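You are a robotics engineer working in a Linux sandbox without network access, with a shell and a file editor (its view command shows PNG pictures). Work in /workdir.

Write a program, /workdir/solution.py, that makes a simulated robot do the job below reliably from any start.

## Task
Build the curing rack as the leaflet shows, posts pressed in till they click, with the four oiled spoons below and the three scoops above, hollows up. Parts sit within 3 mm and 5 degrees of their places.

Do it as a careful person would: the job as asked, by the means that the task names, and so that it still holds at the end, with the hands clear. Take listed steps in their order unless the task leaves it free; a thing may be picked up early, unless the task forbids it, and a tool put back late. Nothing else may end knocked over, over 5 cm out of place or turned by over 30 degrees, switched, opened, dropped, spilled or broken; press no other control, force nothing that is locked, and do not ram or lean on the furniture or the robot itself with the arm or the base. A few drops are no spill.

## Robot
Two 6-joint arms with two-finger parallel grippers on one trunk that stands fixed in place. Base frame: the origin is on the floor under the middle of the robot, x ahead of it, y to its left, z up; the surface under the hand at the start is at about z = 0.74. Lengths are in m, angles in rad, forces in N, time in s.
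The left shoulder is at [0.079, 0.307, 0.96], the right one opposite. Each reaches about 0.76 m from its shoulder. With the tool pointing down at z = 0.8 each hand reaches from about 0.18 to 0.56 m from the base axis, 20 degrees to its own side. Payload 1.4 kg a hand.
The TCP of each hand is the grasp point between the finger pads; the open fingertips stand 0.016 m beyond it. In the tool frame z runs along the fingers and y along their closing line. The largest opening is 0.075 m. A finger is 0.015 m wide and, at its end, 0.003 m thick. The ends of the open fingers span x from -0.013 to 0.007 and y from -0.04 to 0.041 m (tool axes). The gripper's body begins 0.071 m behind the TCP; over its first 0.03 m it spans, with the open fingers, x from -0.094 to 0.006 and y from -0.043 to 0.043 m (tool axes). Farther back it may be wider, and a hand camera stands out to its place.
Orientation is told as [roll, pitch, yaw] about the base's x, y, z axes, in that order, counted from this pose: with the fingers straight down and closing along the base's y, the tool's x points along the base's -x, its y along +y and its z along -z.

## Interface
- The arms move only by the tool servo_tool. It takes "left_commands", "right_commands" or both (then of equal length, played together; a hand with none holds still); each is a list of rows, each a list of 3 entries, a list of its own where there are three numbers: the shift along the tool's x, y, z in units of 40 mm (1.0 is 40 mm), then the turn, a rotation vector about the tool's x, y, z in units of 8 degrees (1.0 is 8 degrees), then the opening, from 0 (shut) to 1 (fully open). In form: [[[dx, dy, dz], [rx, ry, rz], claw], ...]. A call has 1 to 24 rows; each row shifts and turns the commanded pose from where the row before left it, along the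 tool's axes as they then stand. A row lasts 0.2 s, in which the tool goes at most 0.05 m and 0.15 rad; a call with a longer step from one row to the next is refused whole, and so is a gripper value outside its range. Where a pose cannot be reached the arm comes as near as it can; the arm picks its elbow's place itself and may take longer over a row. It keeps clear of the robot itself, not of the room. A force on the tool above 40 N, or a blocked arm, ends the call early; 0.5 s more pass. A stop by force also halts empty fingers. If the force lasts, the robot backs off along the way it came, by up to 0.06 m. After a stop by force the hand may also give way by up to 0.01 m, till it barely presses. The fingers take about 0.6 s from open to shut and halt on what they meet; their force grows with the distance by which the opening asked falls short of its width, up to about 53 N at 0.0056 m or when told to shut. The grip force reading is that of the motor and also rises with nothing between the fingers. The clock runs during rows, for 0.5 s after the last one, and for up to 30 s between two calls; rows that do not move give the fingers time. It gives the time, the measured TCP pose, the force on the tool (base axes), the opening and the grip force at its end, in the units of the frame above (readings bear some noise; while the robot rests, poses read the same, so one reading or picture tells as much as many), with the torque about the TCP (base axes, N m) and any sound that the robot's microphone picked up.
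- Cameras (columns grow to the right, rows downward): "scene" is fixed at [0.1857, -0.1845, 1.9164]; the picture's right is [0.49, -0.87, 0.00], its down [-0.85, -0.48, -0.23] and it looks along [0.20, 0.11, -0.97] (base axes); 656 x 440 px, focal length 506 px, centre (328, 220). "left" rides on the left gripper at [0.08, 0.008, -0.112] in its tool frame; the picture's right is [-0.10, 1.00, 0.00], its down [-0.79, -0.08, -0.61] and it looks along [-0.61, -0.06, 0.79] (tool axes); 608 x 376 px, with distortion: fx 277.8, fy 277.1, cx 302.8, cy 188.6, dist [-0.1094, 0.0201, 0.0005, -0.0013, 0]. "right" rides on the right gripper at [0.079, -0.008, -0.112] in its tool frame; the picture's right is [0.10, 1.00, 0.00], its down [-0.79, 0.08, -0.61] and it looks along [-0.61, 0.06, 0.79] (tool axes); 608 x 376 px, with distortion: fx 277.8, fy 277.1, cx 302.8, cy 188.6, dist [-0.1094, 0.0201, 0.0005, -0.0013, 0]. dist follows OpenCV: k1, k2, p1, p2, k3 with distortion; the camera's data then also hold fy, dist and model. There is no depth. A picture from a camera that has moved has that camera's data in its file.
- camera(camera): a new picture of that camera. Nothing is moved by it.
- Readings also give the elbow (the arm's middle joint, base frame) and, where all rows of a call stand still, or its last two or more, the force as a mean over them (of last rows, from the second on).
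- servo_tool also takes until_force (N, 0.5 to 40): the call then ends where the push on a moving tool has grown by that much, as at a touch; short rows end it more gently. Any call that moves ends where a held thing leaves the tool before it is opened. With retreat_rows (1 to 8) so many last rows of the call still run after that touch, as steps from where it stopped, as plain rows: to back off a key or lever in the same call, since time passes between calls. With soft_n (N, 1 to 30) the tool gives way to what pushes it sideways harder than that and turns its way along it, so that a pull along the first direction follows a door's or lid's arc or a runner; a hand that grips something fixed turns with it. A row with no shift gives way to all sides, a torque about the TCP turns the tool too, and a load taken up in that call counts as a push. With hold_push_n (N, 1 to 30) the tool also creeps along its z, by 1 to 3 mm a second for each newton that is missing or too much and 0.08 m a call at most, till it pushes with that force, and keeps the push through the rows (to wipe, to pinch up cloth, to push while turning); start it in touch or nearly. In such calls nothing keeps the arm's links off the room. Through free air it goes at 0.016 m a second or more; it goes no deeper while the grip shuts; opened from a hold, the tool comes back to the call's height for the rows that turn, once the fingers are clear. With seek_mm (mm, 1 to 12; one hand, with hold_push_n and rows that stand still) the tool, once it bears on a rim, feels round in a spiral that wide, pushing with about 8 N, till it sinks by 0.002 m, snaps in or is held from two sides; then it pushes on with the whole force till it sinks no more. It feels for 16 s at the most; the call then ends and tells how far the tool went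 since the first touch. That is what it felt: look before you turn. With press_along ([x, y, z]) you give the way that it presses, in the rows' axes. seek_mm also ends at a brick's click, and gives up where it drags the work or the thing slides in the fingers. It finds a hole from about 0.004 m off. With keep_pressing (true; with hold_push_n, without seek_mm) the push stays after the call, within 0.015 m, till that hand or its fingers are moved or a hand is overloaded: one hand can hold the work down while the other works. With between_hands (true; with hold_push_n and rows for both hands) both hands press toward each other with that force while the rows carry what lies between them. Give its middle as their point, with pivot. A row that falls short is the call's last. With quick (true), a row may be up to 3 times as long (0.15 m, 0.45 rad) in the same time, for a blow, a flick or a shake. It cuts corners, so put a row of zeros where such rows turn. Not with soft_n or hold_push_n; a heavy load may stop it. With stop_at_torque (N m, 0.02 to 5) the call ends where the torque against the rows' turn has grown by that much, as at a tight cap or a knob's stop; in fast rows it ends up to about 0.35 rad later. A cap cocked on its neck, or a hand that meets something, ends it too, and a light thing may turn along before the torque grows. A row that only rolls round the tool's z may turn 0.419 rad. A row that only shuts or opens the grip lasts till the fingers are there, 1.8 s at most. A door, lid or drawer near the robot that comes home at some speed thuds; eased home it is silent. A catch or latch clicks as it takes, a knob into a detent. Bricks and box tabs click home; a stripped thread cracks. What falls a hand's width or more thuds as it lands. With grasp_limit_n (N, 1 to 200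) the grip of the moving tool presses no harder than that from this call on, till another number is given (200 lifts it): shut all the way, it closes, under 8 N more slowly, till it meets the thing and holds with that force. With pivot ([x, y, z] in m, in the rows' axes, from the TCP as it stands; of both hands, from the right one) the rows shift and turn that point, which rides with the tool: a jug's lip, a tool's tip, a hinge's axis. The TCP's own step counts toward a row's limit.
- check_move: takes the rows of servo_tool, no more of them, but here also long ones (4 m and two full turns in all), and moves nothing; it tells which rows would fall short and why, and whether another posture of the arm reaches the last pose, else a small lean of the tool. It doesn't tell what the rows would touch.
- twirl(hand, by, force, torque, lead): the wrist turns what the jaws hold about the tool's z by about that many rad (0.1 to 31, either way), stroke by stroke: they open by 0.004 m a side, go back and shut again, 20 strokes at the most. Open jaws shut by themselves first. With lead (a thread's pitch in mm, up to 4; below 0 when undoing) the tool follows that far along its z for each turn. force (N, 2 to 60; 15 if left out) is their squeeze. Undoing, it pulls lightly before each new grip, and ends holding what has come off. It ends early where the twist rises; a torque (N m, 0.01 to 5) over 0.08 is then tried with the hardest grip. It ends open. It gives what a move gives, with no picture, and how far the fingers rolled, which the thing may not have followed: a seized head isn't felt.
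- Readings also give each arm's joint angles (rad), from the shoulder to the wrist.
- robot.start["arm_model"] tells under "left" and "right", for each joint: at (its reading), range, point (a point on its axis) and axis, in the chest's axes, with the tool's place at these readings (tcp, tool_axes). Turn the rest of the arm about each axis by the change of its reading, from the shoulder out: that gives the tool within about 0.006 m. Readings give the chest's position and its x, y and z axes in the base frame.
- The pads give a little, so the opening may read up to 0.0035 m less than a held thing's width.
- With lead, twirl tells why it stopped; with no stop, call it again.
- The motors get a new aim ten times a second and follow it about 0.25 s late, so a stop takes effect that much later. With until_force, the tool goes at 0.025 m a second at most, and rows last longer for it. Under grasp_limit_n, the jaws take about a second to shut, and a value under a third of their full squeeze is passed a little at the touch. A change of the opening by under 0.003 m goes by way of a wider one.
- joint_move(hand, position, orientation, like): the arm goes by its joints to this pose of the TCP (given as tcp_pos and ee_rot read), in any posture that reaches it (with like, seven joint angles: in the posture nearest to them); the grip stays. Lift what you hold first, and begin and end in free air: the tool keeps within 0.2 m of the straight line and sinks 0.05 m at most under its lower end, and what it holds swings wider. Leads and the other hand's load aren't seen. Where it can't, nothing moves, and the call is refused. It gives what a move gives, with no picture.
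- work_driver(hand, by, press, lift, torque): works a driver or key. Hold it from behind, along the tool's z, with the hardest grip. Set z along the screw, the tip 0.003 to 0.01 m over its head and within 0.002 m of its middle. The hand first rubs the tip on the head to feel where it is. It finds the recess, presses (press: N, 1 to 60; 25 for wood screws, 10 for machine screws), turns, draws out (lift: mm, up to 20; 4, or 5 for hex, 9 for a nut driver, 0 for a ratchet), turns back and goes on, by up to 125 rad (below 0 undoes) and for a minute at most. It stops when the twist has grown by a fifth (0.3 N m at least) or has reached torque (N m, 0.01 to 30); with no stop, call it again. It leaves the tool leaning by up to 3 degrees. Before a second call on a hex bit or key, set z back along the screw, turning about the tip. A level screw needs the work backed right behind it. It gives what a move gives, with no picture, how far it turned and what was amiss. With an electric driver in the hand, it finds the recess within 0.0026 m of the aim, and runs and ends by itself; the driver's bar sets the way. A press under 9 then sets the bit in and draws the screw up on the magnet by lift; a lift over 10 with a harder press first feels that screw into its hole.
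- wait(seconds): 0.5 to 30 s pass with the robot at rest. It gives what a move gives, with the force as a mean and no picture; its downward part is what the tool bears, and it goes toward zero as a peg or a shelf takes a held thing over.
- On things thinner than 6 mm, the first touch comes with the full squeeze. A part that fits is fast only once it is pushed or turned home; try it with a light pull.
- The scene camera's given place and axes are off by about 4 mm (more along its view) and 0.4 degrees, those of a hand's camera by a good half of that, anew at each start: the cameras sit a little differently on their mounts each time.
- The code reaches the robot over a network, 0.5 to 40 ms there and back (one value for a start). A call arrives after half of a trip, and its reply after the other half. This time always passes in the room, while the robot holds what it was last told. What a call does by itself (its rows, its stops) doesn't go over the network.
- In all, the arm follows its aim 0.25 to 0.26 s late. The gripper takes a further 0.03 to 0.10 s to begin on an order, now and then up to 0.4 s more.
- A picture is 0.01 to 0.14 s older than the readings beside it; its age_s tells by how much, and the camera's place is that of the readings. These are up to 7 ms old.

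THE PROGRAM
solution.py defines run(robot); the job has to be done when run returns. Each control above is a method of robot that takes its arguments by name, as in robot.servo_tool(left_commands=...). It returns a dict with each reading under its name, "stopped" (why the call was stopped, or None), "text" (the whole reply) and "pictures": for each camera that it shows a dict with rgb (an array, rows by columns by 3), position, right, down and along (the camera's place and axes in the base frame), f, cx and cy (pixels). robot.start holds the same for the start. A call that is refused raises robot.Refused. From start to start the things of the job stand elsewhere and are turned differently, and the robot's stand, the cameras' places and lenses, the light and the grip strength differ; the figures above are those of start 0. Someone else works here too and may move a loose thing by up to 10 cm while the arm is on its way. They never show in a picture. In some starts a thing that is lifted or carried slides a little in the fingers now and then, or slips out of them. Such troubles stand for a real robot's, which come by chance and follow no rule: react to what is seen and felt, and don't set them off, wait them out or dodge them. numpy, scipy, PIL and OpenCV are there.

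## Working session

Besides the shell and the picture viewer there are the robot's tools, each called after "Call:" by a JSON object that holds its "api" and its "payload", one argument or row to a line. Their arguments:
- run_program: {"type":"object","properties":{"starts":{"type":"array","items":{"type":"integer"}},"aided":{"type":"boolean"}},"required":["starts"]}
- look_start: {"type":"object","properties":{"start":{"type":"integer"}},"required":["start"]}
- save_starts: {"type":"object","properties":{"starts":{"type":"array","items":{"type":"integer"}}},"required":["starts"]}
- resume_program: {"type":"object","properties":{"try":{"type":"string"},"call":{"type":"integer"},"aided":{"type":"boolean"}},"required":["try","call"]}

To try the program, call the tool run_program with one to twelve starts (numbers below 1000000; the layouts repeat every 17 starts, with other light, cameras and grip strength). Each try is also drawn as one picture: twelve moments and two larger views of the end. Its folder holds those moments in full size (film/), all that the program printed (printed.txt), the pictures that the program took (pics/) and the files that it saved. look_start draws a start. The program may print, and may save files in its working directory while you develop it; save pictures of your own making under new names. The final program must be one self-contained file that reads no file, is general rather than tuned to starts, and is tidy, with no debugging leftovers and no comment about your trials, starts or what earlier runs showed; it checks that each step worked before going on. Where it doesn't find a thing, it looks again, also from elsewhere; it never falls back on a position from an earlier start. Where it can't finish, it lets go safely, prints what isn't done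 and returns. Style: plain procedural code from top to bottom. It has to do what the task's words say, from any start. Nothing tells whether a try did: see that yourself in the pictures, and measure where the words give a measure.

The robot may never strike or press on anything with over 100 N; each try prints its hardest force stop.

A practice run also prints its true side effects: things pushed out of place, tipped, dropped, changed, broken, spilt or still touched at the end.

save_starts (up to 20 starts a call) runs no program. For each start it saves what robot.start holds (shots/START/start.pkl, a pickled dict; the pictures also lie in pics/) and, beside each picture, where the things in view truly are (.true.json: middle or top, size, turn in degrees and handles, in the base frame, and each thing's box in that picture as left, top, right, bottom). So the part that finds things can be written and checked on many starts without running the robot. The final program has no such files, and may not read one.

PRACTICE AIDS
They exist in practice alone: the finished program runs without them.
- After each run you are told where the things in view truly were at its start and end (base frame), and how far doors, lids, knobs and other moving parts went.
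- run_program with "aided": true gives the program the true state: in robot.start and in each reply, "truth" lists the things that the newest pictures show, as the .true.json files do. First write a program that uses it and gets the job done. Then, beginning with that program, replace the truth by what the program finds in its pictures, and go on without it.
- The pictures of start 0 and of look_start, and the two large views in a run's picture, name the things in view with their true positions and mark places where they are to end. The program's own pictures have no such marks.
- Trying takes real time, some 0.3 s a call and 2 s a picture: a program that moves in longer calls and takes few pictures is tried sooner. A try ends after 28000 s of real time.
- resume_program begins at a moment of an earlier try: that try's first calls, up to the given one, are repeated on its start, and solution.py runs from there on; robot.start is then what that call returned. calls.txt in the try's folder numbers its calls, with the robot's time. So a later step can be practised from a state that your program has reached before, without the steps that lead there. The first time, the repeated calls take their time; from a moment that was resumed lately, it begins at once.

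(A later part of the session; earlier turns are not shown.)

```bash
cd /workdir; cat src/50_find.py; cat dev/ed.py dev/dv.py dev/hook.py
```

```text
# ---------------------------------------------------------------- finding things

CELL = 2.5
MAP_CORNER = np.array([130.0, -800.0])
MAP_SHAPE = (288, 680)
FIELD_CELL = np.array([5.0, 5.0, 10.0])
NOTHING = 255
COMBS = ("spoon bowl comb", "spoon handle comb", "scoop bowl comb", "scoop handle comb")
CARVED = ("spoon", "scoop")
STOCK = {"post": 4, "spacer": 4, "spoon": 4, "scoop": 3, "holder": 1, "spoon rest": 1, "scoop rest": 1,
         **dict.fromkeys(COMBS, 1)}
RACK_LEVELS = {"spoon": 27, "scoop": 75}
SEARCH_SIGMA = np.array([5, 5, 0.15, 0.1 * DEG, 0.1 * DEG, 3 * DEG])
ASKEW_SIGMA = np.array([5, 5, 5, 14 * DEG, 6 * DEG, 4 * DEG])
SEAT_SIGMA = np.array([1, 1, 1, DEG, DEG, 1e-3])
LEAST_SUPPORT = {**dict.fromkeys(STOCK, 0.33), "post": 0.5}


def map_points(height, stride=1):
    x, y = np.meshgrid(*[np.arange(0, n, stride) * CELL for n in MAP_SHAPE], indexing="ij")
    return np.stack([x + MAP_CORNER[0], y + MAP_CORNER[1], np.full(x.shape, float(height))], -1)


def owners(state, view, things):
    """For each pixel, whether one of the things should show there or close by."""
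    camera = world_pose(recall(state, view))
    width, height = view["size"] // 4
    pixels = np.stack(grid(np.arange(height), np.arange(width))[::-1], -1) * 4 + 1.5
    lens = np.array([[view["f"], 0, view["cx"]], [0, view["fy"], view["cy"]], [0, 0, 1]])
    rays = cv2.undistortPoints(pixels[:, None], lens, np.array(view["dist"], float))[:, 0]
    rays = unit(np.c_[rays, np.ones(len(rays))]) @ camera[:3, :3].T
    hit = cast([(t, world_pose(t)) for t in things], camera[:3, 3], rays)[1] >= 0
    hit = cv2.dilate(hit.reshape(height, width).astype(np.uint8), np.ones((3, 3)))
    return cv2.resize(hit, tuple(view["size"]), interpolation=cv2.INTER_NEAREST) > 0


def labels_of(state, view):
    """The material that each pixel looks like; NOTHING where the hand itself shows."""
    if "labels" not in view:
        colour = log_colour(view["rgb"])
        best = np.full(colour.shape[:2], 14, np.float32)
        labels = np.full(colour.shape[:2], UNSEEN, np.uint8)
        for material, face, label in ((TABLE, 0, TABLE), (OAK, 0, OAK), (BEECH, 0, BEECH), (PALE, 0, PALE),
                                      (HOLLOW, 0, HOLLOW), (DARK, 0, DARK), (DARK, 1, DARK),
                                      (BEECH, 1, HOLE), (PAPER, 0, PAPER), (STEEL, 1, STEEL)):
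            expected = log_colour(np.minimum(plain_colour(LOOKS[material, face] + view["table"]), 255))
            misfit = np.square((colour - expected.astype(np.float32)) / LOOKS[material, 2].astype(np.float32))
            misfit = misfit[..., 0] * (0.4 if material == TABLE else 1) + misfit[..., 1] + misfit[..., 2]
            labels[misfit < best] = label
            best = np.minimum(best, misfit)
        tool = state["tools"][view["hand"]]
        labels[owners(state, view, [t for t in state["things"] if t["parent"] is tool])] = NOTHING
        view["labels"] = labels
    return view["labels"]


def look_up(state, view, image, points):
    """An image's values where points show in a view, and how well it sees them."""
    camera = world_pose(recall(state, view))
    pixels = project(view, apply(inverse(camera), points).astype(np.float32))
    values = cv2.remap(image, pixels[..., 0], pixels[..., 1], cv2.INTER_NEAREST, borderValue=NOTHING)
    drop = camera[2, 3] - points[..., 2]
    return values, (values != NOTHING) * (np.maximum(drop, 0) / length(points - camera[:3, 3])) ** 6


def top_view(state, views, height, materials):
    """Seen from above: the share of each map cell at a height that shows the materials."""
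    points = map_points(height)
    found, seen = np.zeros((2,) + MAP_SHAPE, np.float32)
    for view in views:
        labels, weight = look_up(state, view, labels_of(state, view), points)
        found += weight * np.isin(labels, materials)
        seen += weight
    return found / (seen + 0.01), seen


def footprint(kind, pose, origin, size, cell=CELL):
    mask = np.zeros(size, np.uint8)
    for part in SHAPES[kind]["parts"]:
        corners = (apply(pose, part)[:, :2] - origin) / cell
        cv2.fillConvexPoly(mask, cv2.convexHull(np.round(corners[:, ::-1] * 16).astype(np.int32)), 1, shift=4)
    return mask


def near_board(state):
    """The cells of the map within 50 mm of the board."""
    return cv2.dilate(footprint("board", state["board"]["pose"], MAP_CORNER, MAP_SHAPE), np.ones((41, 41))) > 0


def candidates(share, kind, attitude, yaws, count, least):
    """The poses at which a thing's footprint best matches a top view, with their scores."""
    radius = length(apply(attitude, SHAPES[kind]["corners"])[:, :2]).max() + 12
    stride = 2 if radius > 110 else 1
    share, cell = cv2.blur(share, (2 * stride - 1,) * 2)[::stride, ::stride], CELL * stride
    half, margin = int(radius / cell) + 1, np.ones((8 // stride + 1,) * 2)
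    best, best_yaw = np.zeros((2,) + share.shape, np.float32)
    for yaw in yaws:
        inside = footprint(kind, turn(2, yaw * DEG) @ attitude, -half * cell, (2 * half + 1,) * 2, cell)
        ring = cv2.dilate(inside, margin) - (cv2.dilate(inside, np.ones((3, 3))) if stride == 1 else inside)
        kernel = inside / inside.sum() - ring / ring.sum()
        score = cv2.filter2D(share, -1, kernel.astype(np.float32), borderType=cv2.BORDER_CONSTANT)
        best_yaw[score > best] = yaw
        best = np.maximum(best, score)
    peaks = np.argwhere((best == cv2.dilate(best, margin)) & (best > least))
    found = [(best[i, j], shift(*MAP_CORNER + cell * np.array([i, j])) @ turn(2, best_yaw[i, j] * DEG))
             for i, j in peaks]
    return sorted(found, key=lambda f: -f[0])[:count]


def snapshot(state):
    movers = state["things"] + [tool["camera"] for tool in state["tools"].values()]
    return (state["covariance"].copy(), list(state["things"]), [(t, t["pose"]) for t in movers],
            [(tool, tool["errors"].copy(), tool["angles"], tool["opening"]) for tool in state["tools"].values()])


def restore(state, saved):
    state["covariance"], state["things"] = saved[0].copy(), list(saved[1])
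    for thing, pose in saved[2]:
        thing["pose"] = pose
    for tool, errors, angles, opening in saved[3]:
        tool.update(errors=errors.copy(), angles=angles, droop=droop(angles), opening=opening)
        pose_tool(tool)


def best_views(state, views, kind, pose, count):
    """The views that show a thing at pose best, the best one first."""
    points = apply(pose, SHAPES[kind]["points"][::max(1, len(SHAPES[kind]["points"]) // 60)])
    worth = []
    for view in views:
        weight = look_up(state, view, labels_of(state, view), points[None])[1]
        eye = world_pose(state["tools"][view["hand"]]["camera"])[:3, 3]
        worth.append((weight ** 0.3).mean() ** 2 / length(pose[:3, 3] - eye))
    return [views[i] for i in np.argsort(worth)[::-1][:count] if worth[i] > 0.15 * max(worth)]


def trial(state, views, kind, pose, sigma):
    """How well a thing near pose would explain the views (0 to 1), and its fitted pose."""
    saved = snapshot(state)
    thing = add_thing(state, kind, pose, sigma)
    shown, backed, votes = 0, 0, np.zeros(2)
    for repeat in range(2):
        for view in views:
            recall(state, view)
            fit = measure(state, thing, view, 110)
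            if fit and fit["support"] > 0.25 and repeat == 0:
                accept(state, fit)
                ground(state, thing)
            if fit and repeat:
                shown, backed = shown + fit["shown"], backed + fit["shown"] * fit["support"]
                votes += presence(state, thing, view)
        if thing["pose"] is pose:
            break
    pose = thing["pose"]
    restore(state, saved)
    return backed / (shown + 25) * min(1, (votes[0] + 1) / (votes.sum() + 1) / 0.9) ** 2, pose


def box_distance(boxes, points):
    """The distance of points from the nearest of some boxes, below zero inside one."""
    beyond = np.maximum(boxes[:, 0] - points[..., None, :], points[..., None, :] - boxes[:, 1])
    return (length(np.maximum(beyond, 0)) + np.minimum(beyond.max(-1), 0)).min(-1)


def depth_in(kind, pose, points):
    """The distance of points from a thing, below zero inside it."""
    local = apply(inverse(pose), points)
    if kind in ("post", "spacer"):
        local[..., 0], local[..., 1] = length(local[..., :2]), 0
    return box_distance(SHAPES[kind]["boxes"], local)


def taken(state, kind, pose):
    """Whether a thing at pose would lie within one that is known already."""
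    points = apply(pose, SHAPES[kind]["inside"])
    for thing in state["things"]:
        alike = SHAPES[thing["kind"]]["material"] == SHAPES[kind]["material"]
        if thing["kind"] != "leaflet" and (depth_in(thing["kind"], world_pose(thing), points) < 9 * alike).mean() > 0.5:
            return True
    return False


def lowest_point(kind, pose):
    corners = apply(pose, SHAPES[kind]["corners"])
    return corners[corners[:, 2].argmin()]


def touch(state, thing, point, height):
    """Takes into account that a point of a thing is at a height."""
    information = np.diag([0, 0, 4.0, 0, 0, 0])
    fuse(state, jacobian(state, thing, shift(*point)), information, information[2] * (height - point[2]))


def ground(state, thing):
    """Takes into account that a thing cannot reach into the table."""
    point = lowest_point(thing["kind"], world_pose(thing))
    if point[2] < -0.5:
        touch(state, thing, point, 0)


def resting(kind, attitude, height=0.0):
    """The pose of a thing in an attitude with its middle over the origin, at a height."""
    corners = apply(attitude, SHAPES[kind]["corners"])
    low, high = corners.min(0), corners.max(0)
    return shift(*-(low + high)[:2] / 2, height - low[2]) @ attitude


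def ways_to_lie(kind, tumbled):
    """For a kind: the materials that show, its footprint's attitude, its yaws, and what to try.

    Each try is a kind, a pose within the footprint's frame, and its spread along the table's axes.
    """
    level = np.eye(4)
    if kind in COMBS:
        rolls = (0, 90, -90, 180) if tumbled else (0,)
        spread = SEARCH_SIGMA + tumbled * np.array([0, 0, 4, 3 * DEG, 3 * DEG, 0])
        return (BEECH, PALE), level, range(0, 180, 3), [
            (comb, resting(comb, turn(0, roll * DEG)), spread) for comb in COMBS for roll in rolls]
    if kind in CARVED:
        rolls = (0, 45, -45, 90, -90, 180) if tumbled else (0, 45, -45)
        return (PALE, HOLLOW), level, range(0, 360, 6), [
            (kind, resting(kind, turn(0, roll * DEG), 3 if roll else 8), ASKEW_SIGMA) for roll in rolls]
    if kind == "post":
        lying = resting(kind, turn(1, 90 * DEG))
        return (BEECH,), lying, range(0, 180, 6), [
            (kind, shift(z=z) @ turn(2, yaw * DEG) @ lying, ASKEW_SIGMA) for z in (0, BOARD_TOP) for yaw in (0, 180)]
    if kind == "spacer":
        lying = [turn(2, yaw * DEG) @ resting(kind, turn(1, 90 * DEG)) for yaw in range(105, 270, 30)]
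        spread = SEARCH_SIGMA + [0, 0, 0, 0, 0, 10 * DEG]
        poses = [shift(z=z) @ pose for z in (0, BOARD_TOP) for pose in [level] + lying] if tumbled else [level]
        return (DARK,), level, [0], [(kind, pose, spread) for pose in poses]
    return (DARK,), level, range(0, 180, 3), [(kind, level, SEARCH_SIGMA * [2, 1, 1, 1, 1, 1])]


def missing(state):
    """The kinds of the things that are not accounted for, one entry for each thing."""
    return [kind for kind, count in STOCK.items() for _ in range(count - len(things_of(state, kind)))]


def search(state, views, outlines, tumbled=False):
    """Adds the missing things that the views show; those of the given outlines compete."""
    saved, wanted, results = snapshot(state), missing(state), []
    on_the_rack = [(kind, RACK_LEVELS[kind]) for kind in outlines if tumbled and kind in RACK_LEVELS]
    for kind, level in [(kind, 0) for kind in outlines] + on_the_rack:
        materials, attitude, yaws, tries = ways_to_lie(kind, tumbled)
        tries = [t for t in tries if t[0] in wanted]
        if not tries:
            continue
        height = level + 0.8 * apply(attitude, SHAPES[kind]["corners"])[:, 2].max() + 4
        share, _ = top_view(state, views, height, materials)
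        share *= near_board(state) if level else np.kron(state["table"] > 0, np.ones((2, 2), bool))
        for thing in state["things"]:
            if SHAPES[thing["kind"]]["material"] in materials and not (level and middle_of(thing)[2] < level):
                share *= 1 - footprint(thing["kind"], world_pose(thing), MAP_CORNER, MAP_SHAPE)
        count = sum(wanted.count(name) for name in {t[0] for t in tries}) + (10 if kind == "spacer" else 4)
        for score, place in candidates(share, kind, attitude, yaws, count, 0.2):
            place = shift(z=level) @ place
            chosen = best_views(state, views, kind, place @ attitude, 3)
            for name, pose, spread in tries:
                if not taken(state, name, place @ pose):
                    sigma = (abs(adjoint(inverse(pose))[3:, 3:]) @ spread.reshape(2, 3).T).T.ravel()
                    results.append((name, sigma) + trial(state, chosen, name, place @ pose, sigma))
    restore(state, saved)
    found = []
    for name, sigma, support, pose in sorted(results, key=lambda r: -r[2]):
        real = support > LEAST_SUPPORT[name] and lowest_point(name, pose)[2] > -4
        if real and name in missing(state) and not taken(state, name, pose):
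            found.append(add_thing(state, name, pose, np.minimum(sigma, np.repeat([2, 5 * DEG], 3))))
    refine(state, views, found)


def refine(state, views, things):
    """Fits things to earlier views."""
    for view in views:
        recall(state, view)
        for thing in things:
            fit = measure(state, thing, view)
            if fit and fit["support"] > 0.45 and fit["shown"] > 40 and fit["surprise"] < 30:
                accept(state, fit)
                ground(state, thing)


def find_board(state, views, least_views):
    """Finds the board and calibrates the arms on it, beginning with the clearest view. Tells if it could."""
    saved, board = snapshot(state), state["board"]
    guesses = []
    for view in views:
        share, _ = top_view(state, [view], BOARD_TOP, (OAK,))
        guesses += [(score, pose, view) for score, pose in
                    candidates(share, "board", np.eye(4), range(-140, -39, 5), 1, 0.2)]
    for _, pose, first in sorted(guesses, key=lambda g: -g[0])[:4]:
        restore(state, saved)
        set_pose(state, board, pose, None, np.array([25, 25, 0.05, 1e-4, 1e-4, 5 * DEG]))
        waiting, hands = [first] + [v for v in best_views(state, views, "board", pose, 9) if v is not first], []
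        for least in (0.75, 0.65, 0.6):
            for view in list(waiting):
                recall(state, view)
                fit = measure(state, board, view)
                if fit and fit["support"] > least and fit["shown"] > (120 if view["hand"] in hands else 250):
                    accept(state, fit)
< truncated lines 300-373 >
...ree |= look_up(state, view, np.where(labels == NOTHING, NOTHING, strange).astype(np.uint8), points)[0] == 0
    solid_so_far = np.cumprod(~free.reshape((len(levels),) + state["table"].shape), 0)
    heights = np.r_[0, levels + 15][solid_so_far.sum(0)] * (state["table"] > 12)
    heights = cv2.morphologyEx(heights.astype(np.float32), cv2.MORPH_OPEN, np.ones((2, 2)))
    state["heights"] = heights
    state["field"] = obstacle_field(heights)


def find_parts(state, views, tumbled=False):
    """Adds whatever the views show of the missing things."""
    for outlines in (COMBS[:1], ["spoon", "scoop"], ["holder", "spoon rest", "scoop rest"]):
        search(state, views, outlines, tumbled)
    find_posts(state, views)
    search(state, views, ["spacer"], tumbled)
    if tumbled:
        search(state, views, ["post"], tumbled)


def take_stock(state, views):
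    """Finds what the views show of the board, the leaflet, the rests and the parts. Tells if the board is there."""
    for view in views[::3]:
        recall(state, view)
        for finger in state["tools"][view["hand"]]["fingers"]:
            fit = measure(state, finger, view)
            if fit and fit["support"] > 0.45:
                accept(state, fit)
    if not find_board(state, views, 3):
        return False
    for view in views:
        view.pop("labels", None)
    map_table(state, views)
    find_leaflet(state, views)
    for _ in range(2):
        find_parts(state, views)
    refine(state, views, [t for t in state["things"] if t["slot"] is not None and t["kind"] != "leaflet"])
    return True


def sub(p,a,b):
    p='/workdir/src/'+p; s=open(p).read(); assert s.count(a)>=1,(p,a); open(p,'w').write(s.replace(a,b))
def between(p,a,b,new):
    p='/workdir/src/'+p; s=open(p).read(); i=s.index(a); j=s.index(b,i) if b else len(s); open(p,'w').write(s[:i]+new+s[j:])
import os; os.environ['OMP_NUM_THREADS']='1'; os.environ['OPENBLAS_NUM_THREADS']='1'
import pickle,numpy as np,cv2,time,types,sys
import sol; from sol import *
from mont import mont
np.set_printoptions(precision=2,suppress=True,linewidth=200)
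NAMES={'drip board':'board','oiled spoon':'spoon','oiled scoop':'scoop','rack post':'post'}
def true_pose(t):
    k=NAMES.get(t['name'],t['name']); c=np.array(t['centre'])*1000
    return k,shift(c[0],c[1],c[2]-740)@turn(2,t['yaw']*DEG)@shift(0,0,-t['size'][2]*500)
def draw(state,view,things=None,scale=2,fits=()):
    im=cv2.resize(view['rgb'].clip(0,255).astype('u1')[:,:,::-1],None,fx=scale,fy=scale,interpolation=cv2.INTER_CUBIC)
    sc=stage(state,view); cam=view['pose'] if 'pose' in view and things=='fixed' else world_pose(state['tools'][view['hand']]['camera'])
    for i,(t,_) in enumerate(sc):
        e=outline(sc,i,view,cam,200)
        if e is None: continue
        pl,w=edge_peaks(view,e,3); s=(w*np.exp(-.5*(pl/.8)**2)).max(1)
        for p,k in zip(e['pixels'],s):
            cv2.circle(im,tuple(int(x) for x in np.round(((p+.5)*scale-.5)*8)),6,(255,80,0) if k>.4 else (0,0,255),-1,cv2.LINE_AA,3)
    return im
def old(name):
    L=pickle.load(open(f'/workdir/runs/{name}/log.pkl','rb')); C=[l for l in L if l['tag']=='cal']
    st=dict(C[0]['read']); f={h:[l for l in C if l['cam']==h][0] for h in SIDE}
    st['pictures']={h:f[h]['pic'] for h in SIDE}
    for h in SIDE:
        for k in('_tcp_pos','_ee_rot'): st[h+k]=f[h]['read'][h+k]
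    T={}
    for l in L:
        for t in l['truth']: T[(t['name'],tuple(t['centre']))]=t
    return L,C,new_state(types.SimpleNamespace(start=st)),list(T.values())
import json,glob
def readlog(run):
    f=open(f'/workdir/runs/{run}/log.pkl','rb')
    while True:
        try: n,kw,r=pickle.load(f)
        except Exception: return
        yield n,kw,r
def unpack(r):
    for p in r.get('pictures',{}).values():
        if p['rgb'].ndim<3: p['rgb']=cv2.imdecode(p['rgb'],1)
    return r
def truth_of(run):
    T={}
    for f in glob.glob(f"/workdir/shots/{int(run.split('start')[1])%17}/pics/*.true.json"):
        for t in json.load(open(f))['things']: T[(t['name'],tuple(t['centre']))]=t
    return list(T.values())
def survey_views(run,n=16):
    V=[]
    for name,kw,r in readlog(run):
        unpack(r)
        if name=='start': state=new_state(types.SimpleNamespace(start=r))
        elif name=='camera':
            V.append(new_view(state,kw['camera'],r['pictures'][kw['camera']]))
            if len(V)==n: break
        else: take_readings(state,r)
    return state,V
def centre(t): s=SHAPES[t['kind']]; return apply(world_pose(t),((s['low']+s['high'])/2)[None])[0]
def yaw_of(P): return np.arctan2(P[1,0],P[0,0])/DEG
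def tilt_of(P): return np.arccos(np.clip(P[2,2],-1,1))/DEG
def compare(state,T):
    b=[t for t in T if t['name']=='drip board'][0]; B=true_pose(b)[1]; E=state['board']['pose']
    if B[1,0]>0: B=B@turn(2,np.pi)
    A=shift(*B[:3,3]-E[:3,3]); out=[]; pairs=[]
    for t in T:
        k,P=true_pose(t); c=np.array(t['centre'])*1000-[0,0,740]; cand=things_of(state,k)
        if not cand: out.append('MISSING '+k); continue
        m=min(cand,key=lambda x:length(apply(A,centre(x)[None])[0]-c))
        if length(apply(A,centre(m)[None])[0]-c)>25: out.append('MISSING '+k)
        else: pairs.append((k,t,m,c))
    a=np.array([centre(m)[:2] for _,_,m,_ in pairs]); c=np.array([c[:2] for *_,c in pairs]); am,cm=a.mean(0),c.mean(0); th=np.angle(((c-cm)@[1,1j]*np.conj((a-am)@[1,1j])).sum())
    A=shift(*cm)@turn(2,th)@shift(*-am); errs=[]
    for k,t,m,c in pairs:
        e=apply(A,centre(m)[None])[0]-c; P=A@world_pose(m); per=360 if k in('spoon','scoop') else 180; dy=(yaw_of(P)-t['yaw']+per/2)%per-per/2 if k not in('spacer','post') else 0; dt=tilt_of(P)-t['tilt']; errs.append(length(e))
        if length(e)>2.5 or abs(dy)>2 or abs(dt)>5: out.append(f"{k}{e.round(1)} dyaw {dy:.1f} tilt {tilt_of(P):.0f}/{t['tilt']}")
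    return f'rms {np.sqrt(np.mean(np.square(errs))):.1f} gauge {cm-am} {th/DEG:.2f} '+'; '.join(out)
def topdown(state,V,z=16):
    P=map_points(z); acc=np.zeros(MAP_SHAPE+(3,)); W=np.zeros(MAP_SHAPE)
    for v in V:
        _,w=look_up(state,v,labels_of(state,v),P); cam=world_pose(recall(state,v)); w=w**2
        acc+=w[...,None]*sample(v['rgb'],project(v,apply(inverse(cam),P)))*np.array([95,110,100])/plain_colour(v['table']); W+=w
    im=(acc/(W[...,None]+1e-30)).clip(0,255).astype('u1')[:,:,::-1].copy()
    if 'heights' in state:
        H=cv2.resize(state['heights'],MAP_SHAPE[::-1],interpolation=cv2.INTER_NEAREST); col=cv2.applyColorMap((H*.9).clip(0,255).astype('u1'),cv2.COLORMAP_JET); im[H>0]=im[H>0]//2+col[H>0]//2
        cv2.drawContours(im,cv2.findContours(cv2.resize((state['table']>0).astype('u1'),MAP_SHAPE[::-1]),0,1)[0],-1,(255,255,0))
    for t in state['things']:
        if t['slot'] is not None: cv2.drawContours(im,cv2.findContours(footprint(t['kind'],world_pose(t),MAP_CORNER,MAP_SHAPE),1,1)[0],-1,(255,0,255))
    return im[::-1,::-1].copy()
_P={}
def pics(run):
    if run not in _P: _P[run]={i:r['pictures'][kw['camera']] for i,(n,kw,r) in enumerate(readlog(run)) if n=='camera'}
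    return _P[run]
def rgb_of(run,n):
    p=pics(run)[n]; return cv2.imdecode(p['rgb'],1) if p['rgb'].ndim<3 else p['rgb']
def lookstate(run,n):
    state,hand,focus=pickle.load(open(f'/workdir/runs/{run}/lk/{n}.pkl','rb')); pic=dict(pics(run)[n],rgb=rgb_of(run,n))
    state['robot']=types.SimpleNamespace(camera=lambda camera:dict(pictures={camera:pic})); upgrade(state); return state,hand,focus
def zoom(rgb,x,y,w,h,s,gamma=1):
    im=cv2.resize(np.ascontiguousarray(rgb[max(0,y-h//2):y+h//2,max(0,x-w//2):x+w//2,::-1]).astype('u1'),None,fx=s,fy=s,interpolation=cv2.INTER_CUBIC); return (255*(im/255.)**gamma).astype('u1')

def upgrade(state):
    state.setdefault('missed',[])
    for t in state['things']: t.setdefault('seen',False); t.setdefault('doubtful',False)
    return state
def ckstate(run,n=None):
    N=sorted(int(f.split('ck')[-1][:-4]) for f in glob.glob(f'/workdir/runs/{run}/ck*.pkl')); n=N[0] if n is None else max(k for k in N if k<=n)
    return upgrade(pickle.load(open(f'/workdir/runs/{run}/ck{n}.pkl','rb'))[0])


# ---- development only
import pickle as _pk, time as _tm, sys as _sys, os as _os, traceback as _tb
np.set_printoptions(precision=1, suppress=True, linewidth=200)
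_CAP = 2300
_N = dict(calls=0, looks=0, f=None, t=0)
def _say(*a): print(f"[{_N['calls']} {_N['t']:.0f}s]", *a, file=_N['f'], flush=True)
class _Rec:
    def __init__(s, r):
        s.r = r; s.start = r.start; s.Refused = r.Refused; s.f = open('log.pkl', 'wb'); s.put('start', {}, r.start)
    def put(s, name, kw, rep):
        rep = dict(rep); rep.pop('text', None) if name == 'camera' else None
        rep['pictures'] = {c: dict(p, rgb=cv2.imencode('.png', p['rgb'], [cv2.IMWRITE_PNG_COMPRESSION, 1])[1]) for c, p in rep.get('pictures', {}).items()}
        _pk.dump((name, kw, rep), s.f); s.f.flush()
    def __getattr__(s, name):
        def f(**kw):
            rep = getattr(s.r, name)(**kw); s.put(name, kw, rep); _N['calls'] += 1; _N['t'] = rep.get('time', _N['t'])
            if _N['t'] > _CAP: raise TimeoutError('cap')
            if rep.get('stopped'): _say('   STOPPED', rep['stopped'])
            if rep.get('heard'): _say('   HEARD', rep['heard'])
            for l in rep.get('text', '').split('\n'):
                if 'out of reach' in l.lower(): _say('   TEXT', l[:200])
            return rep
        return f
def _dump(state, fn, *more):
    _pk.dump((dict(state, robot=None, reply={k: v for k, v in state['reply'].items() if k != 'pictures'}, **({} if fn.startswith('ck') else dict(field=None, table=None, heights=None))),) + more, open(fn, 'wb'))
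def _tw(P): t = twist_of(P); return np.r_[t[:3], t[3:] / DEG]
def _wrap(name):
    def deco(g):
        f = globals()[name]; globals()[name] = lambda *a, **k: g(f, *a, **k)
    return deco
@_wrap('look')
def _(f, state, hand, focus=()):
    before = [(t, t['pose']) for t in focus]; tp = state['tools'][hand]['pose']; _N['looks'] += 1
    _dump(state, f"lk/{_N['calls'] + 1}.pkl", hand, list(focus))
    v = f(state, hand, focus)
    _say('  look', hand, 'tool', _tw(inverse(tp) @ state['tools'][hand]['pose']), *[f"{t['kind']} {_tw(inverse(p) @ t['pose'])}" for t, p in before])
    im = cv2.resize(v['rgb'].clip(0, 255).astype('u1')[:, :, ::-1], None, fx=1.5, fy=1.5, interpolation=cv2.INTER_CUBIC)
    sc = stage(state, v); cam = world_pose(state['tools'][hand]['camera'])
    for i in range(len(sc)):
        e = outline(sc, i, v, cam, 120)
        if e is not None:
            pl, w = edge_peaks(v, e, 3)
            for p, k in zip(e['pixels'], (w * np.exp(-.5 * (pl / .8) ** 2)).max(1)):
                cv2.circle(im, tuple(int(x) for x in np.round(((p + .5) * 1.5 - .5) * 8)), 6, (255, 80, 0) if k > .4 else (0, 0, 255), -1, cv2.LINE_AA, 3)
    cv2.imwrite(f"lk/{_N['calls']}.jpg", im)
    return v
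@_wrap('forget')
def _(f, state, thing): _say('  FORGET', thing['kind'], world_pose(thing)[:3, 3]); return f(state, thing)
@_wrap('settle')
def _(f, state, hand, pose, *a):
    T = state['tools'][hand]; m0 = miss(T, pose); c0 = _N['calls']; _N['quiet'] = 1; f(state, hand, pose, *a); _N['quiet'] = 0
    _say('    settle', m0, '->', miss(T, pose), twist_of(T['pose'] @ inverse(pose))[3:] / DEG, 'n', _N['calls'] - c0, f"e{T['angles'][2]:.2f}")
@_wrap('lower')
def _(f, state, hand, pose):
    T = state['tools'][hand]; m0 = miss(T, pose); _N['quiet'] = 1; r = f(state, hand, pose); _N['quiet'] = 0
    _say('    lower', m0, '->', miss(T, pose), twist_of(T['pose'] @ inverse(pose))[3:] / DEG, 'F', np.array(state['reply'][hand + '_wrist_force'])); return r
@_wrap('slide')
def _(f, state, hand, pose, *a, **k):
    r = f(state, hand, pose, *a, **k); T = state['tools'][hand]
    if _N.get('quiet'): return r
    _say('    slide', pose[:3, 3], 'err', T['pose'][:3, 3] - pose[:3, 3], _tw(inverse(pose) @ T['pose'])[3:], 'F', np.array(state['reply'][hand + '_wrist_force'])); return r
@_wrap('travel')
def _(f, state, hand, pose, *a):
    r = f(state, hand, pose, *a); _say('  travel', hand, pose[:3, 3], r, 'err', state['tools'][hand]['pose'][:3, 3] - pose[:3, 3]); return r
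@_wrap('set_claw')
def _(f, state, hand, opening, **k):
    r = f(state, hand, opening, **k); _say('    claw', round(opening, 1), '->', round(state['tools'][hand]['opening'], 1)); return r
@_wrap('plan_fetch')
def _(f, state, things, goals):
    _dump(state, f"ck{_N['calls']}.pkl"); r = f(state, things, goals)
    if r is None: _say('PLAN NONE', goals[0]['kind'])
    else:
        P = world_pose(r['thing']) @ r['grip']
        _say('PLAN', goals[0]['kind'], goals[0]['pose'][:3, 3], r['hand'], 'at', P[:3, 3], f"tilt {np.arccos(-P[2, 2]) / DEG:.0f} pinch {r['pinch']} w {r['widths'][1]:.1f} cost {r['cost']:.1f} skew {r['skew']:.0f} roll {np.arcsin(P[2, 1]) / DEG:.0f}")
    return r
@_wrap('press')
def _(f, state, hand, goal):
    d = globals()['drive']; T = state['tools'][hand]; p0 = goal_pose(goal)
    def dd(*a, **k):
        r = d(*a, **k); _say('    press', _tw(inverse(p0) @ world_pose(T['held'])), 'F', np.array(state['reply'][hand + '_wrist_force'])); return r
    globals()['drive'] = dd
    try: return f(state, hand, goal)
    finally: globals()['drive'] = d
@_wrap('feel')
def _(f, state, hand, goal):
    r = f(state, hand, goal); _say(f'   feel {r:.1f} of {goal["entry"]}', _tw(inverse(goal_pose(goal)) @ world_pose(state['tools'][hand]['held']))); return r
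@_wrap('put')
def _(f, state, hand, goal):
    t = state['tools'][hand]['held']; r = f(state, hand, goal)
    _say(' put', r, goal['kind'], 'board' if goal['parent'] else 'table', goal['pose'][:3, 3], 'off', np.array(misplacement(t, goal)), 'fast' * t['fast']); return r
@_wrap('do_step')
def _(f, state, goals):
    r = f(state, goals); _say('STEP', goals[0]['kind'], r, *[np.array(misplacement(occupant(state, g, 15), g)) for g in goals if occupant(state, g, 15)]); return r
@_wrap('identify')
def _(f, state, views):
    m = missing(state); f(state, views); _say('IDENTIFY', len(views), m, '->', missing(state))
@_wrap('map_obstacles')
def _(f, state, views):
    f(state, views); _say('SURVEY missing', missing(state))
for _n in ('back_off', 'inspect', 'leave', 'pick', 'straighten', 'clear_the_way', 'engage', 'line_up', 'set_aside', 'thread', 'lay', 'plug'):
    @_wrap(_n)
    def _(f, *a, _n=_n):
        r = f(*a); _say(' ' + _n, r); return r
@_wrap('stand_upright')
def _(f, state, hand, goal):
    t = state['tools'][hand]['held']; a = _tw(inverse(goal_pose(goal)) @ world_pose(t)); f(state, hand, goal); _say('   upright', a, '->', _tw(inverse(goal_pose(goal)) @ world_pose(t)))
@_wrap('leaning')
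def _(f, posts):
    r = f(posts)
    if posts: _say('  leans', *[lean(p) for p in posts], len(r))
    return r
_run = run
def run(robot):
    cv2.setNumThreads(1); _os.makedirs('lk', exist_ok=True); _N['f'] = open('trace.txt', 'w')
    try: _run(_Rec(robot))
    except Exception: _say(_tb.format_exc()); print(_tb.format_exc()[-150:])
    print('cpu', round(_tm.process_time()), 'calls', _N['calls'], 'looks', _N['looks'])
```

```bash
cd /workdir; sed -n 296,378p src/50_find.py; cat dev/mock.py dev/tr.py dev/ov.py
```

```text
                recall(state, view)
                fit = measure(state, board, view)
                if fit and fit["support"] > least and fit["shown"] > (120 if view["hand"] in hands else 250):
                    accept(state, fit)
                    waiting = [v for v in waiting if v is not view]
                    hands.append(view["hand"])
        if len(hands) >= least_views:
            return True
    restore(state, saved)
    return False


def find_leaflet(state, views):
    """Finds the leaflet by its foot, which stands behind the board."""
    share, _ = top_view(state, views, 10, (PAPER,))
    across, ahead = grid(np.arange(-240, 241, 10), np.arange(-30, 41, 10))
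    inside = (abs(across) < 210) & (ahead > 0)
    weight = np.where(inside, 1 / inside.sum(), -1 / (~inside).sum())
    x, y, yaw = grid(np.arange(75, 330, 8), np.arange(-300, 301, 12), np.arange(-15, 16, 3))
    board = state["board"]["pose"]
    poses = shift(board[0, 3] + x, board[1, 3] + y) @ turn(2, (yaw - 90) * DEG)
    cells = (apply(poses, np.c_[across, ahead, 0 * ahead])[..., :2] - MAP_CORNER) / CELL
    scores = sample(share, cells[..., ::-1].astype(np.float32)) @ weight
    if scores.max() > 0.3:
        foot = poses[scores.argmax()]
        leaflet = add_thing(state, "leaflet", foot @ turn(0, 60 * DEG), np.zeros(6))
        loosen(state, leaflet, np.array([8, 6, 1, 2 * DEG, 0, 2 * DEG]), foot)
        for view in best_views(state, views, "leaflet", leaflet["pose"], 6) * 2:
            recall(state, view)
            fit = measure(state, leaflet, view)
            if fit and fit["support"] > 0.3:
                accept(state, fit)


def find_posts(state, views):
    """Adds the missing posts that stand in the holder or in the board."""
    seats = [(holder, shift(x, 0, HOLDER_FLOOR)) for holder in things_of(state, "holder") for x in HOLDER_SPOTS]
    seats += [(state["board"], shift(u, v, POST_SEAT + POST_TRAVEL)) for u, v in POST_SPOTS]
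    results = []
    for stand, seat in seats:
        pose = world_pose(stand) @ seat
        if "post" in missing(state) and not taken(state, "post", pose):
            chosen = best_views(state, views, "post", pose, 4)
            results.append((trial(state, chosen, "post", pose, SEAT_SIGMA)[0], stand, seat))
    for support, stand, seat in sorted(results, key=lambda r: -r[0]):
        if support > LEAST_SUPPORT["post"] and "post" in missing(state):
            refine(state, views, [add_thing(state, "post", seat, SEAT_SIGMA, stand)])


def obstacle_field(heights):
    """The distance of each cell from obstacles of the given heights and from the robot's stand."""
    heights = heights.copy()
    heights[:4, 60:260] = np.maximum(heights[:4, 60:260], 120)
    heights[:1, 88:112] = heights[:1, 208:232] = 290
    free = np.arange(0, 380, FIELD_CELL[2]) >= heights[..., None]
    return np.minimum(distance_transform_edt(free, FIELD_CELL) - 6, 100).astype(np.int8)


def map_table(state, views):
    """Maps how far each cell lies inside the table's edge."""
    share, seen = top_view(state, views, 0, (TABLE,))
    green = cv2.morphologyEx(((share > 0.7) & (seen > 0.02)).astype(np.uint8), cv2.MORPH_OPEN, np.ones((5, 5)))
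    pieces = cv2.connectedComponents(green)[1]
    joined = np.isin(pieces, pieces[near_board(state) & (pieces > 0)]).astype(np.uint8)
    table = cv2.fillConvexPoly(np.zeros(MAP_SHAPE, np.uint8), cv2.convexHull(cv2.findNonZero(joined)), 1)
    state["table"] = cv2.distanceTransform(table, cv2.DIST_L2, 3)[::2, ::2] * CELL


def map_obstacles(state, views):
    """Maps the height of whatever else stands on the table by carving out the free space."""
    levels = np.arange(5, 280, 15)
    points = np.vstack([map_points(z, 2) for z in levels])
    free = np.zeros(points.shape[:2], bool)
    for view in views:
        labels = labels_of(state, view)
        strange = (labels != TABLE) & ~owners(state, view, state["things"])
        strange = cv2.morphologyEx(strange.astype(np.uint8), cv2.MORPH_OPEN, np.ones((5, 5)))
        free |= look_up(state, view, np.where(labels == NOTHING, NOTHING, strange).astype(np.uint8), points)[0] == 0
    solid_so_far = np.cumprod(~free.reshape((len(levels),) + state["table"].shape), 0)
    heights = np.r_[0, levels + 15][solid_so_far.sum(0)] * (state["table"] > 12)
    heights = cv2.morphologyEx(heights.astype(np.float32), cv2.MORPH_OPEN, np.ones((2, 2)))
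    state["heights"] = heights
    state["field"] = obstacle_field(heights)
from dv import *
class Fake:
    def __init__(s,state):
        s.st=state; s.p={h:joint_frames(T['base'],T['angles'])[-1] for h,T in state['tools'].items()}; s.w=dict(left=75,right=75); s.t=0; s.width=12
    def reply(s):
        r=dict(stopped=None,text='click',time=s.t)
        for h,P in s.p.items():
            r[h+'_tcp_pos']=(P[:3,3]+[0,0,740])/1000; r[h+'_ee_rot']=Rotation.from_matrix((P@turn(1,np.pi))[:3,:3]).as_euler('xyz'); r[h+'_gripper_width']=s.w[h]/1000; r[h+'_wrist_force']=[0,0,0]
        return r
    def servo_tool(s,**k):
        for h in SIDE:
            for d,r,c in k.get(h+'_commands',[]):
                assert length(np.array(d))*40<50 and length(np.array(r))*8*DEG<.15,(d,r)
                s.p[h]=s.p[h]@motion(np.r_[np.array(d)*40,np.array(r)*8*DEG]); s.w[h]=c*75 if c else s.width; s.t+=.2
        s.t+=.5
        return s.reply()
def wrap(name):
    def deco(g):
        f=getattr(sol,name); setattr(sol,name,lambda *a,**k:g(f,*a,**k))
    return deco
out=[]
sol.look=lambda state,hand,focus=():[t.update(seen=True) for t in focus]
sol.press=lambda state,*a:state.update(snaps=state['snaps']+1); sol.look_for=lambda *a:None
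@wrap('plan_fetch')
def _(f,state,things,goals,*a):
    p=f(state,things,goals,*a)
    if p is None: out.append('FAIL'+goals[0]['kind']+str([centre(t)[:2].round().tolist() for t in things]))
    else: out.append(f"{p['thing']['kind'][:3]}:{p['hand'][0]}{p['cost']:.0f}{('s%.0f'%p['skew']+'b'*int(p['widths'][1]>45))*int(p['skew']>0)}")
    return p
@wrap('plan_route')
def _(f,state,tool,pose):
    r=f(state,tool,pose)
    if r is None: out.append(f"NOROUTE{tool['hand'][0]}{tool['pose'][:3,3].round()}{pose[:3,3].round()}{len(ways_out(state,tool,tool['pose']))},{len(ways_out(state,tool,pose))}")
    return r
@wrap('grasp')
def _(f,state,p):
    state['robot'].width=max(sol.closing_width(p['thing']['kind'],inverse(squared(inverse(p['grip']),p)),-60),p['widths'][0]+1); return f(state,p)
@wrap('let_go')
def _(f,state,hand,goal):
    t=state['tools'][hand]['held']
    if not goal['parent'] or goal['entry']==25 or (goal['kind']=='post' and not goal['press']): out.append('>'+'L'*goal.get('leant',0))
    f(state,hand,dict(goal,leant=False))
    if goal.get('leant'):
        P=t['pose']; t['pose']=shift(*middle_of(t)[:2])@turn(2,np.arctan2(P[1,0],P[0,0]))@resting(t['kind'],np.eye(4))
sol.photograph=lambda *a:None; sol.measure=lambda *a,**k:None
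for n in ('pick','put'):
    @wrap(n)
    def _(f,*a,n=n):
        r=f(*a)
        if not r: out.append('!'+n)
        return r
def load(run):
    state,_=pickle.load(open(f'st_{run}.pkl','rb')); state['lost']=[]; state['missed']=[]; state['snaps']=0; state['surveys']=0; state['board']['adrift']=False; [t.update(failures=0,fast=False,seen=False,doubtful=False,tumbled=False) for t in state['things'] if t['slot'] is not None]; state['field']=obstacle_field(state['heights'])
    for t in things_of(state,'post'): t['pose']=shift(z=1)@t['pose']
    for h,T in state['tools'].items():
        set_posture(state,h,readings_for(T,reach_for(T,PARK[h])[0]),75); T.update(barred=[],aim=T['angles'],command=joint_frames(T['base'],T['angles'])[-1])
    state['robot']=Fake(state); take_readings(state,state['robot'].reply()); return state
if __name__=='__main__':
  for run in sys.argv[1:]:
    state=load(run); out.clear(); t0=time.process_time(); steps=job_steps(state['board']); out.append(str(missing(state)));sol.clear_the_way(state); out.append('|'); ok=all(sol.do_step(state,g) for g in steps); out.append('OK' if ok else 'NOT DONE')
    print(run[-2:],f"{time.process_time()-t0:.0f}s sim {state['robot'].t:.0f}s",' '.join(out),flush=True)
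import sys,re
from dv import *
run,a,b=sys.argv[1],int(sys.argv[2]),int(sys.argv[3]); names=sys.argv[4:]
T={}
if names:
  for i,(n,kw,r) in enumerate(readlog(run)):
    if i>b: break
    if i>=a: T[i]=' '.join(f"<{t['centre'][0]*1000:.0f} {t['centre'][1]*1000:.0f} {t['centre'][2]*1000-740:.0f} y{t['yaw']:.0f} t{t['tilt']}>" for nm in names for t in r.get('truth',[]) if t['name']==nm)
last=None
for l in open(f'/workdir/runs/{run}/trace.txt'):
    m=re.match(r'\[(\d+) (\d+)s\] (.*)',l)
    if m and a<=int(m[1])<=b:
        s=re.sub(r'\s+',' ',m[3]).replace('[ ','[').replace(' ]',']').replace('-0. ','0 ').replace('. ',' ').replace('-0.]','0]').replace('.]',']').replace('[0 0 0 0 0 0]','0')
        t=T.get(int(m[1]),''); print(m[1],s[:170],t if t!=last else ''); last=t
import sys,re,os
F=os.environ.get('F')
for run in sys.argv[1:]:
    out=[]
    for l in open(f'/workdir/runs/{run}/trace.txt'):
        m=re.match(r'\[(\d+) (\d+)s\] (.*)',l)
        if not m: continue
        n,t,s=m.groups(); s=s.strip(); w=s.split()
        if w[0]=='PLAN': out.append(f"| {n} "+(s if w[1]=='NONE' else ''.join(x[:3] for x in s[5:s.index('[')].split())+(':l' if ' left ' in s else ':r')+re.search(r'tilt (\d+)',s)[1]+('s'+re.search(r'skew (\d+)',s)[1]+'b'*(float(re.search(r' w (\S+)',s)[1])>45)).replace('s0','',1 if 'skew 0' in s and 'w 25.0' in s or 'skew 0' in s and float(re.search(r' w (\S+)',s)[1])<45 else 0)))
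        elif w[0] in('pick','line_up','engage','lay','thread','plug') and w[1]=='False': out.append('!'+w[0])
        elif w[0]=='travel' and 'False' in s: out.append('!travel')
        elif w[0]=='straighten': out.append('STRAIGHTEN')
        elif w[0]=='put': out.append('!put' if w[1]=='False' else 'T'*('table' in s)+re.sub(r'\s+',' ',s[s.index('off')+4:]).replace('[ ','[').replace(' fast','F').replace('. ',' '))
        elif w[0]=='feel' and F: out.append('f'+w[1])
        elif w[0]=='FORGET': out.append(f'FORGET@{n}:'+w[1])
        elif w[0]=='IDENTIFY': out.append('ID'+w[1]+s[s.index('->'):].replace("'",''))
        elif w[0]=='STOPPED': out.append(f'STOP@{n}')
        elif w[0]=='HEARD': out.append(w[1].strip("[]',")[:5])
        elif w[0] in('back_off','leave'): out.append(w[0].upper()+'@'+n)
        elif w[0]=='inspect': out.append('i')
        elif w[0]=='set_aside': out.append('ASIDE')
        elif w[0]=='SURVEY': out.append(s)
        elif w[0]=='STEP': out.append(f'({t}s)' if 'True' in s else 'FAILED')
    print('==',run,' '.join(out))
```

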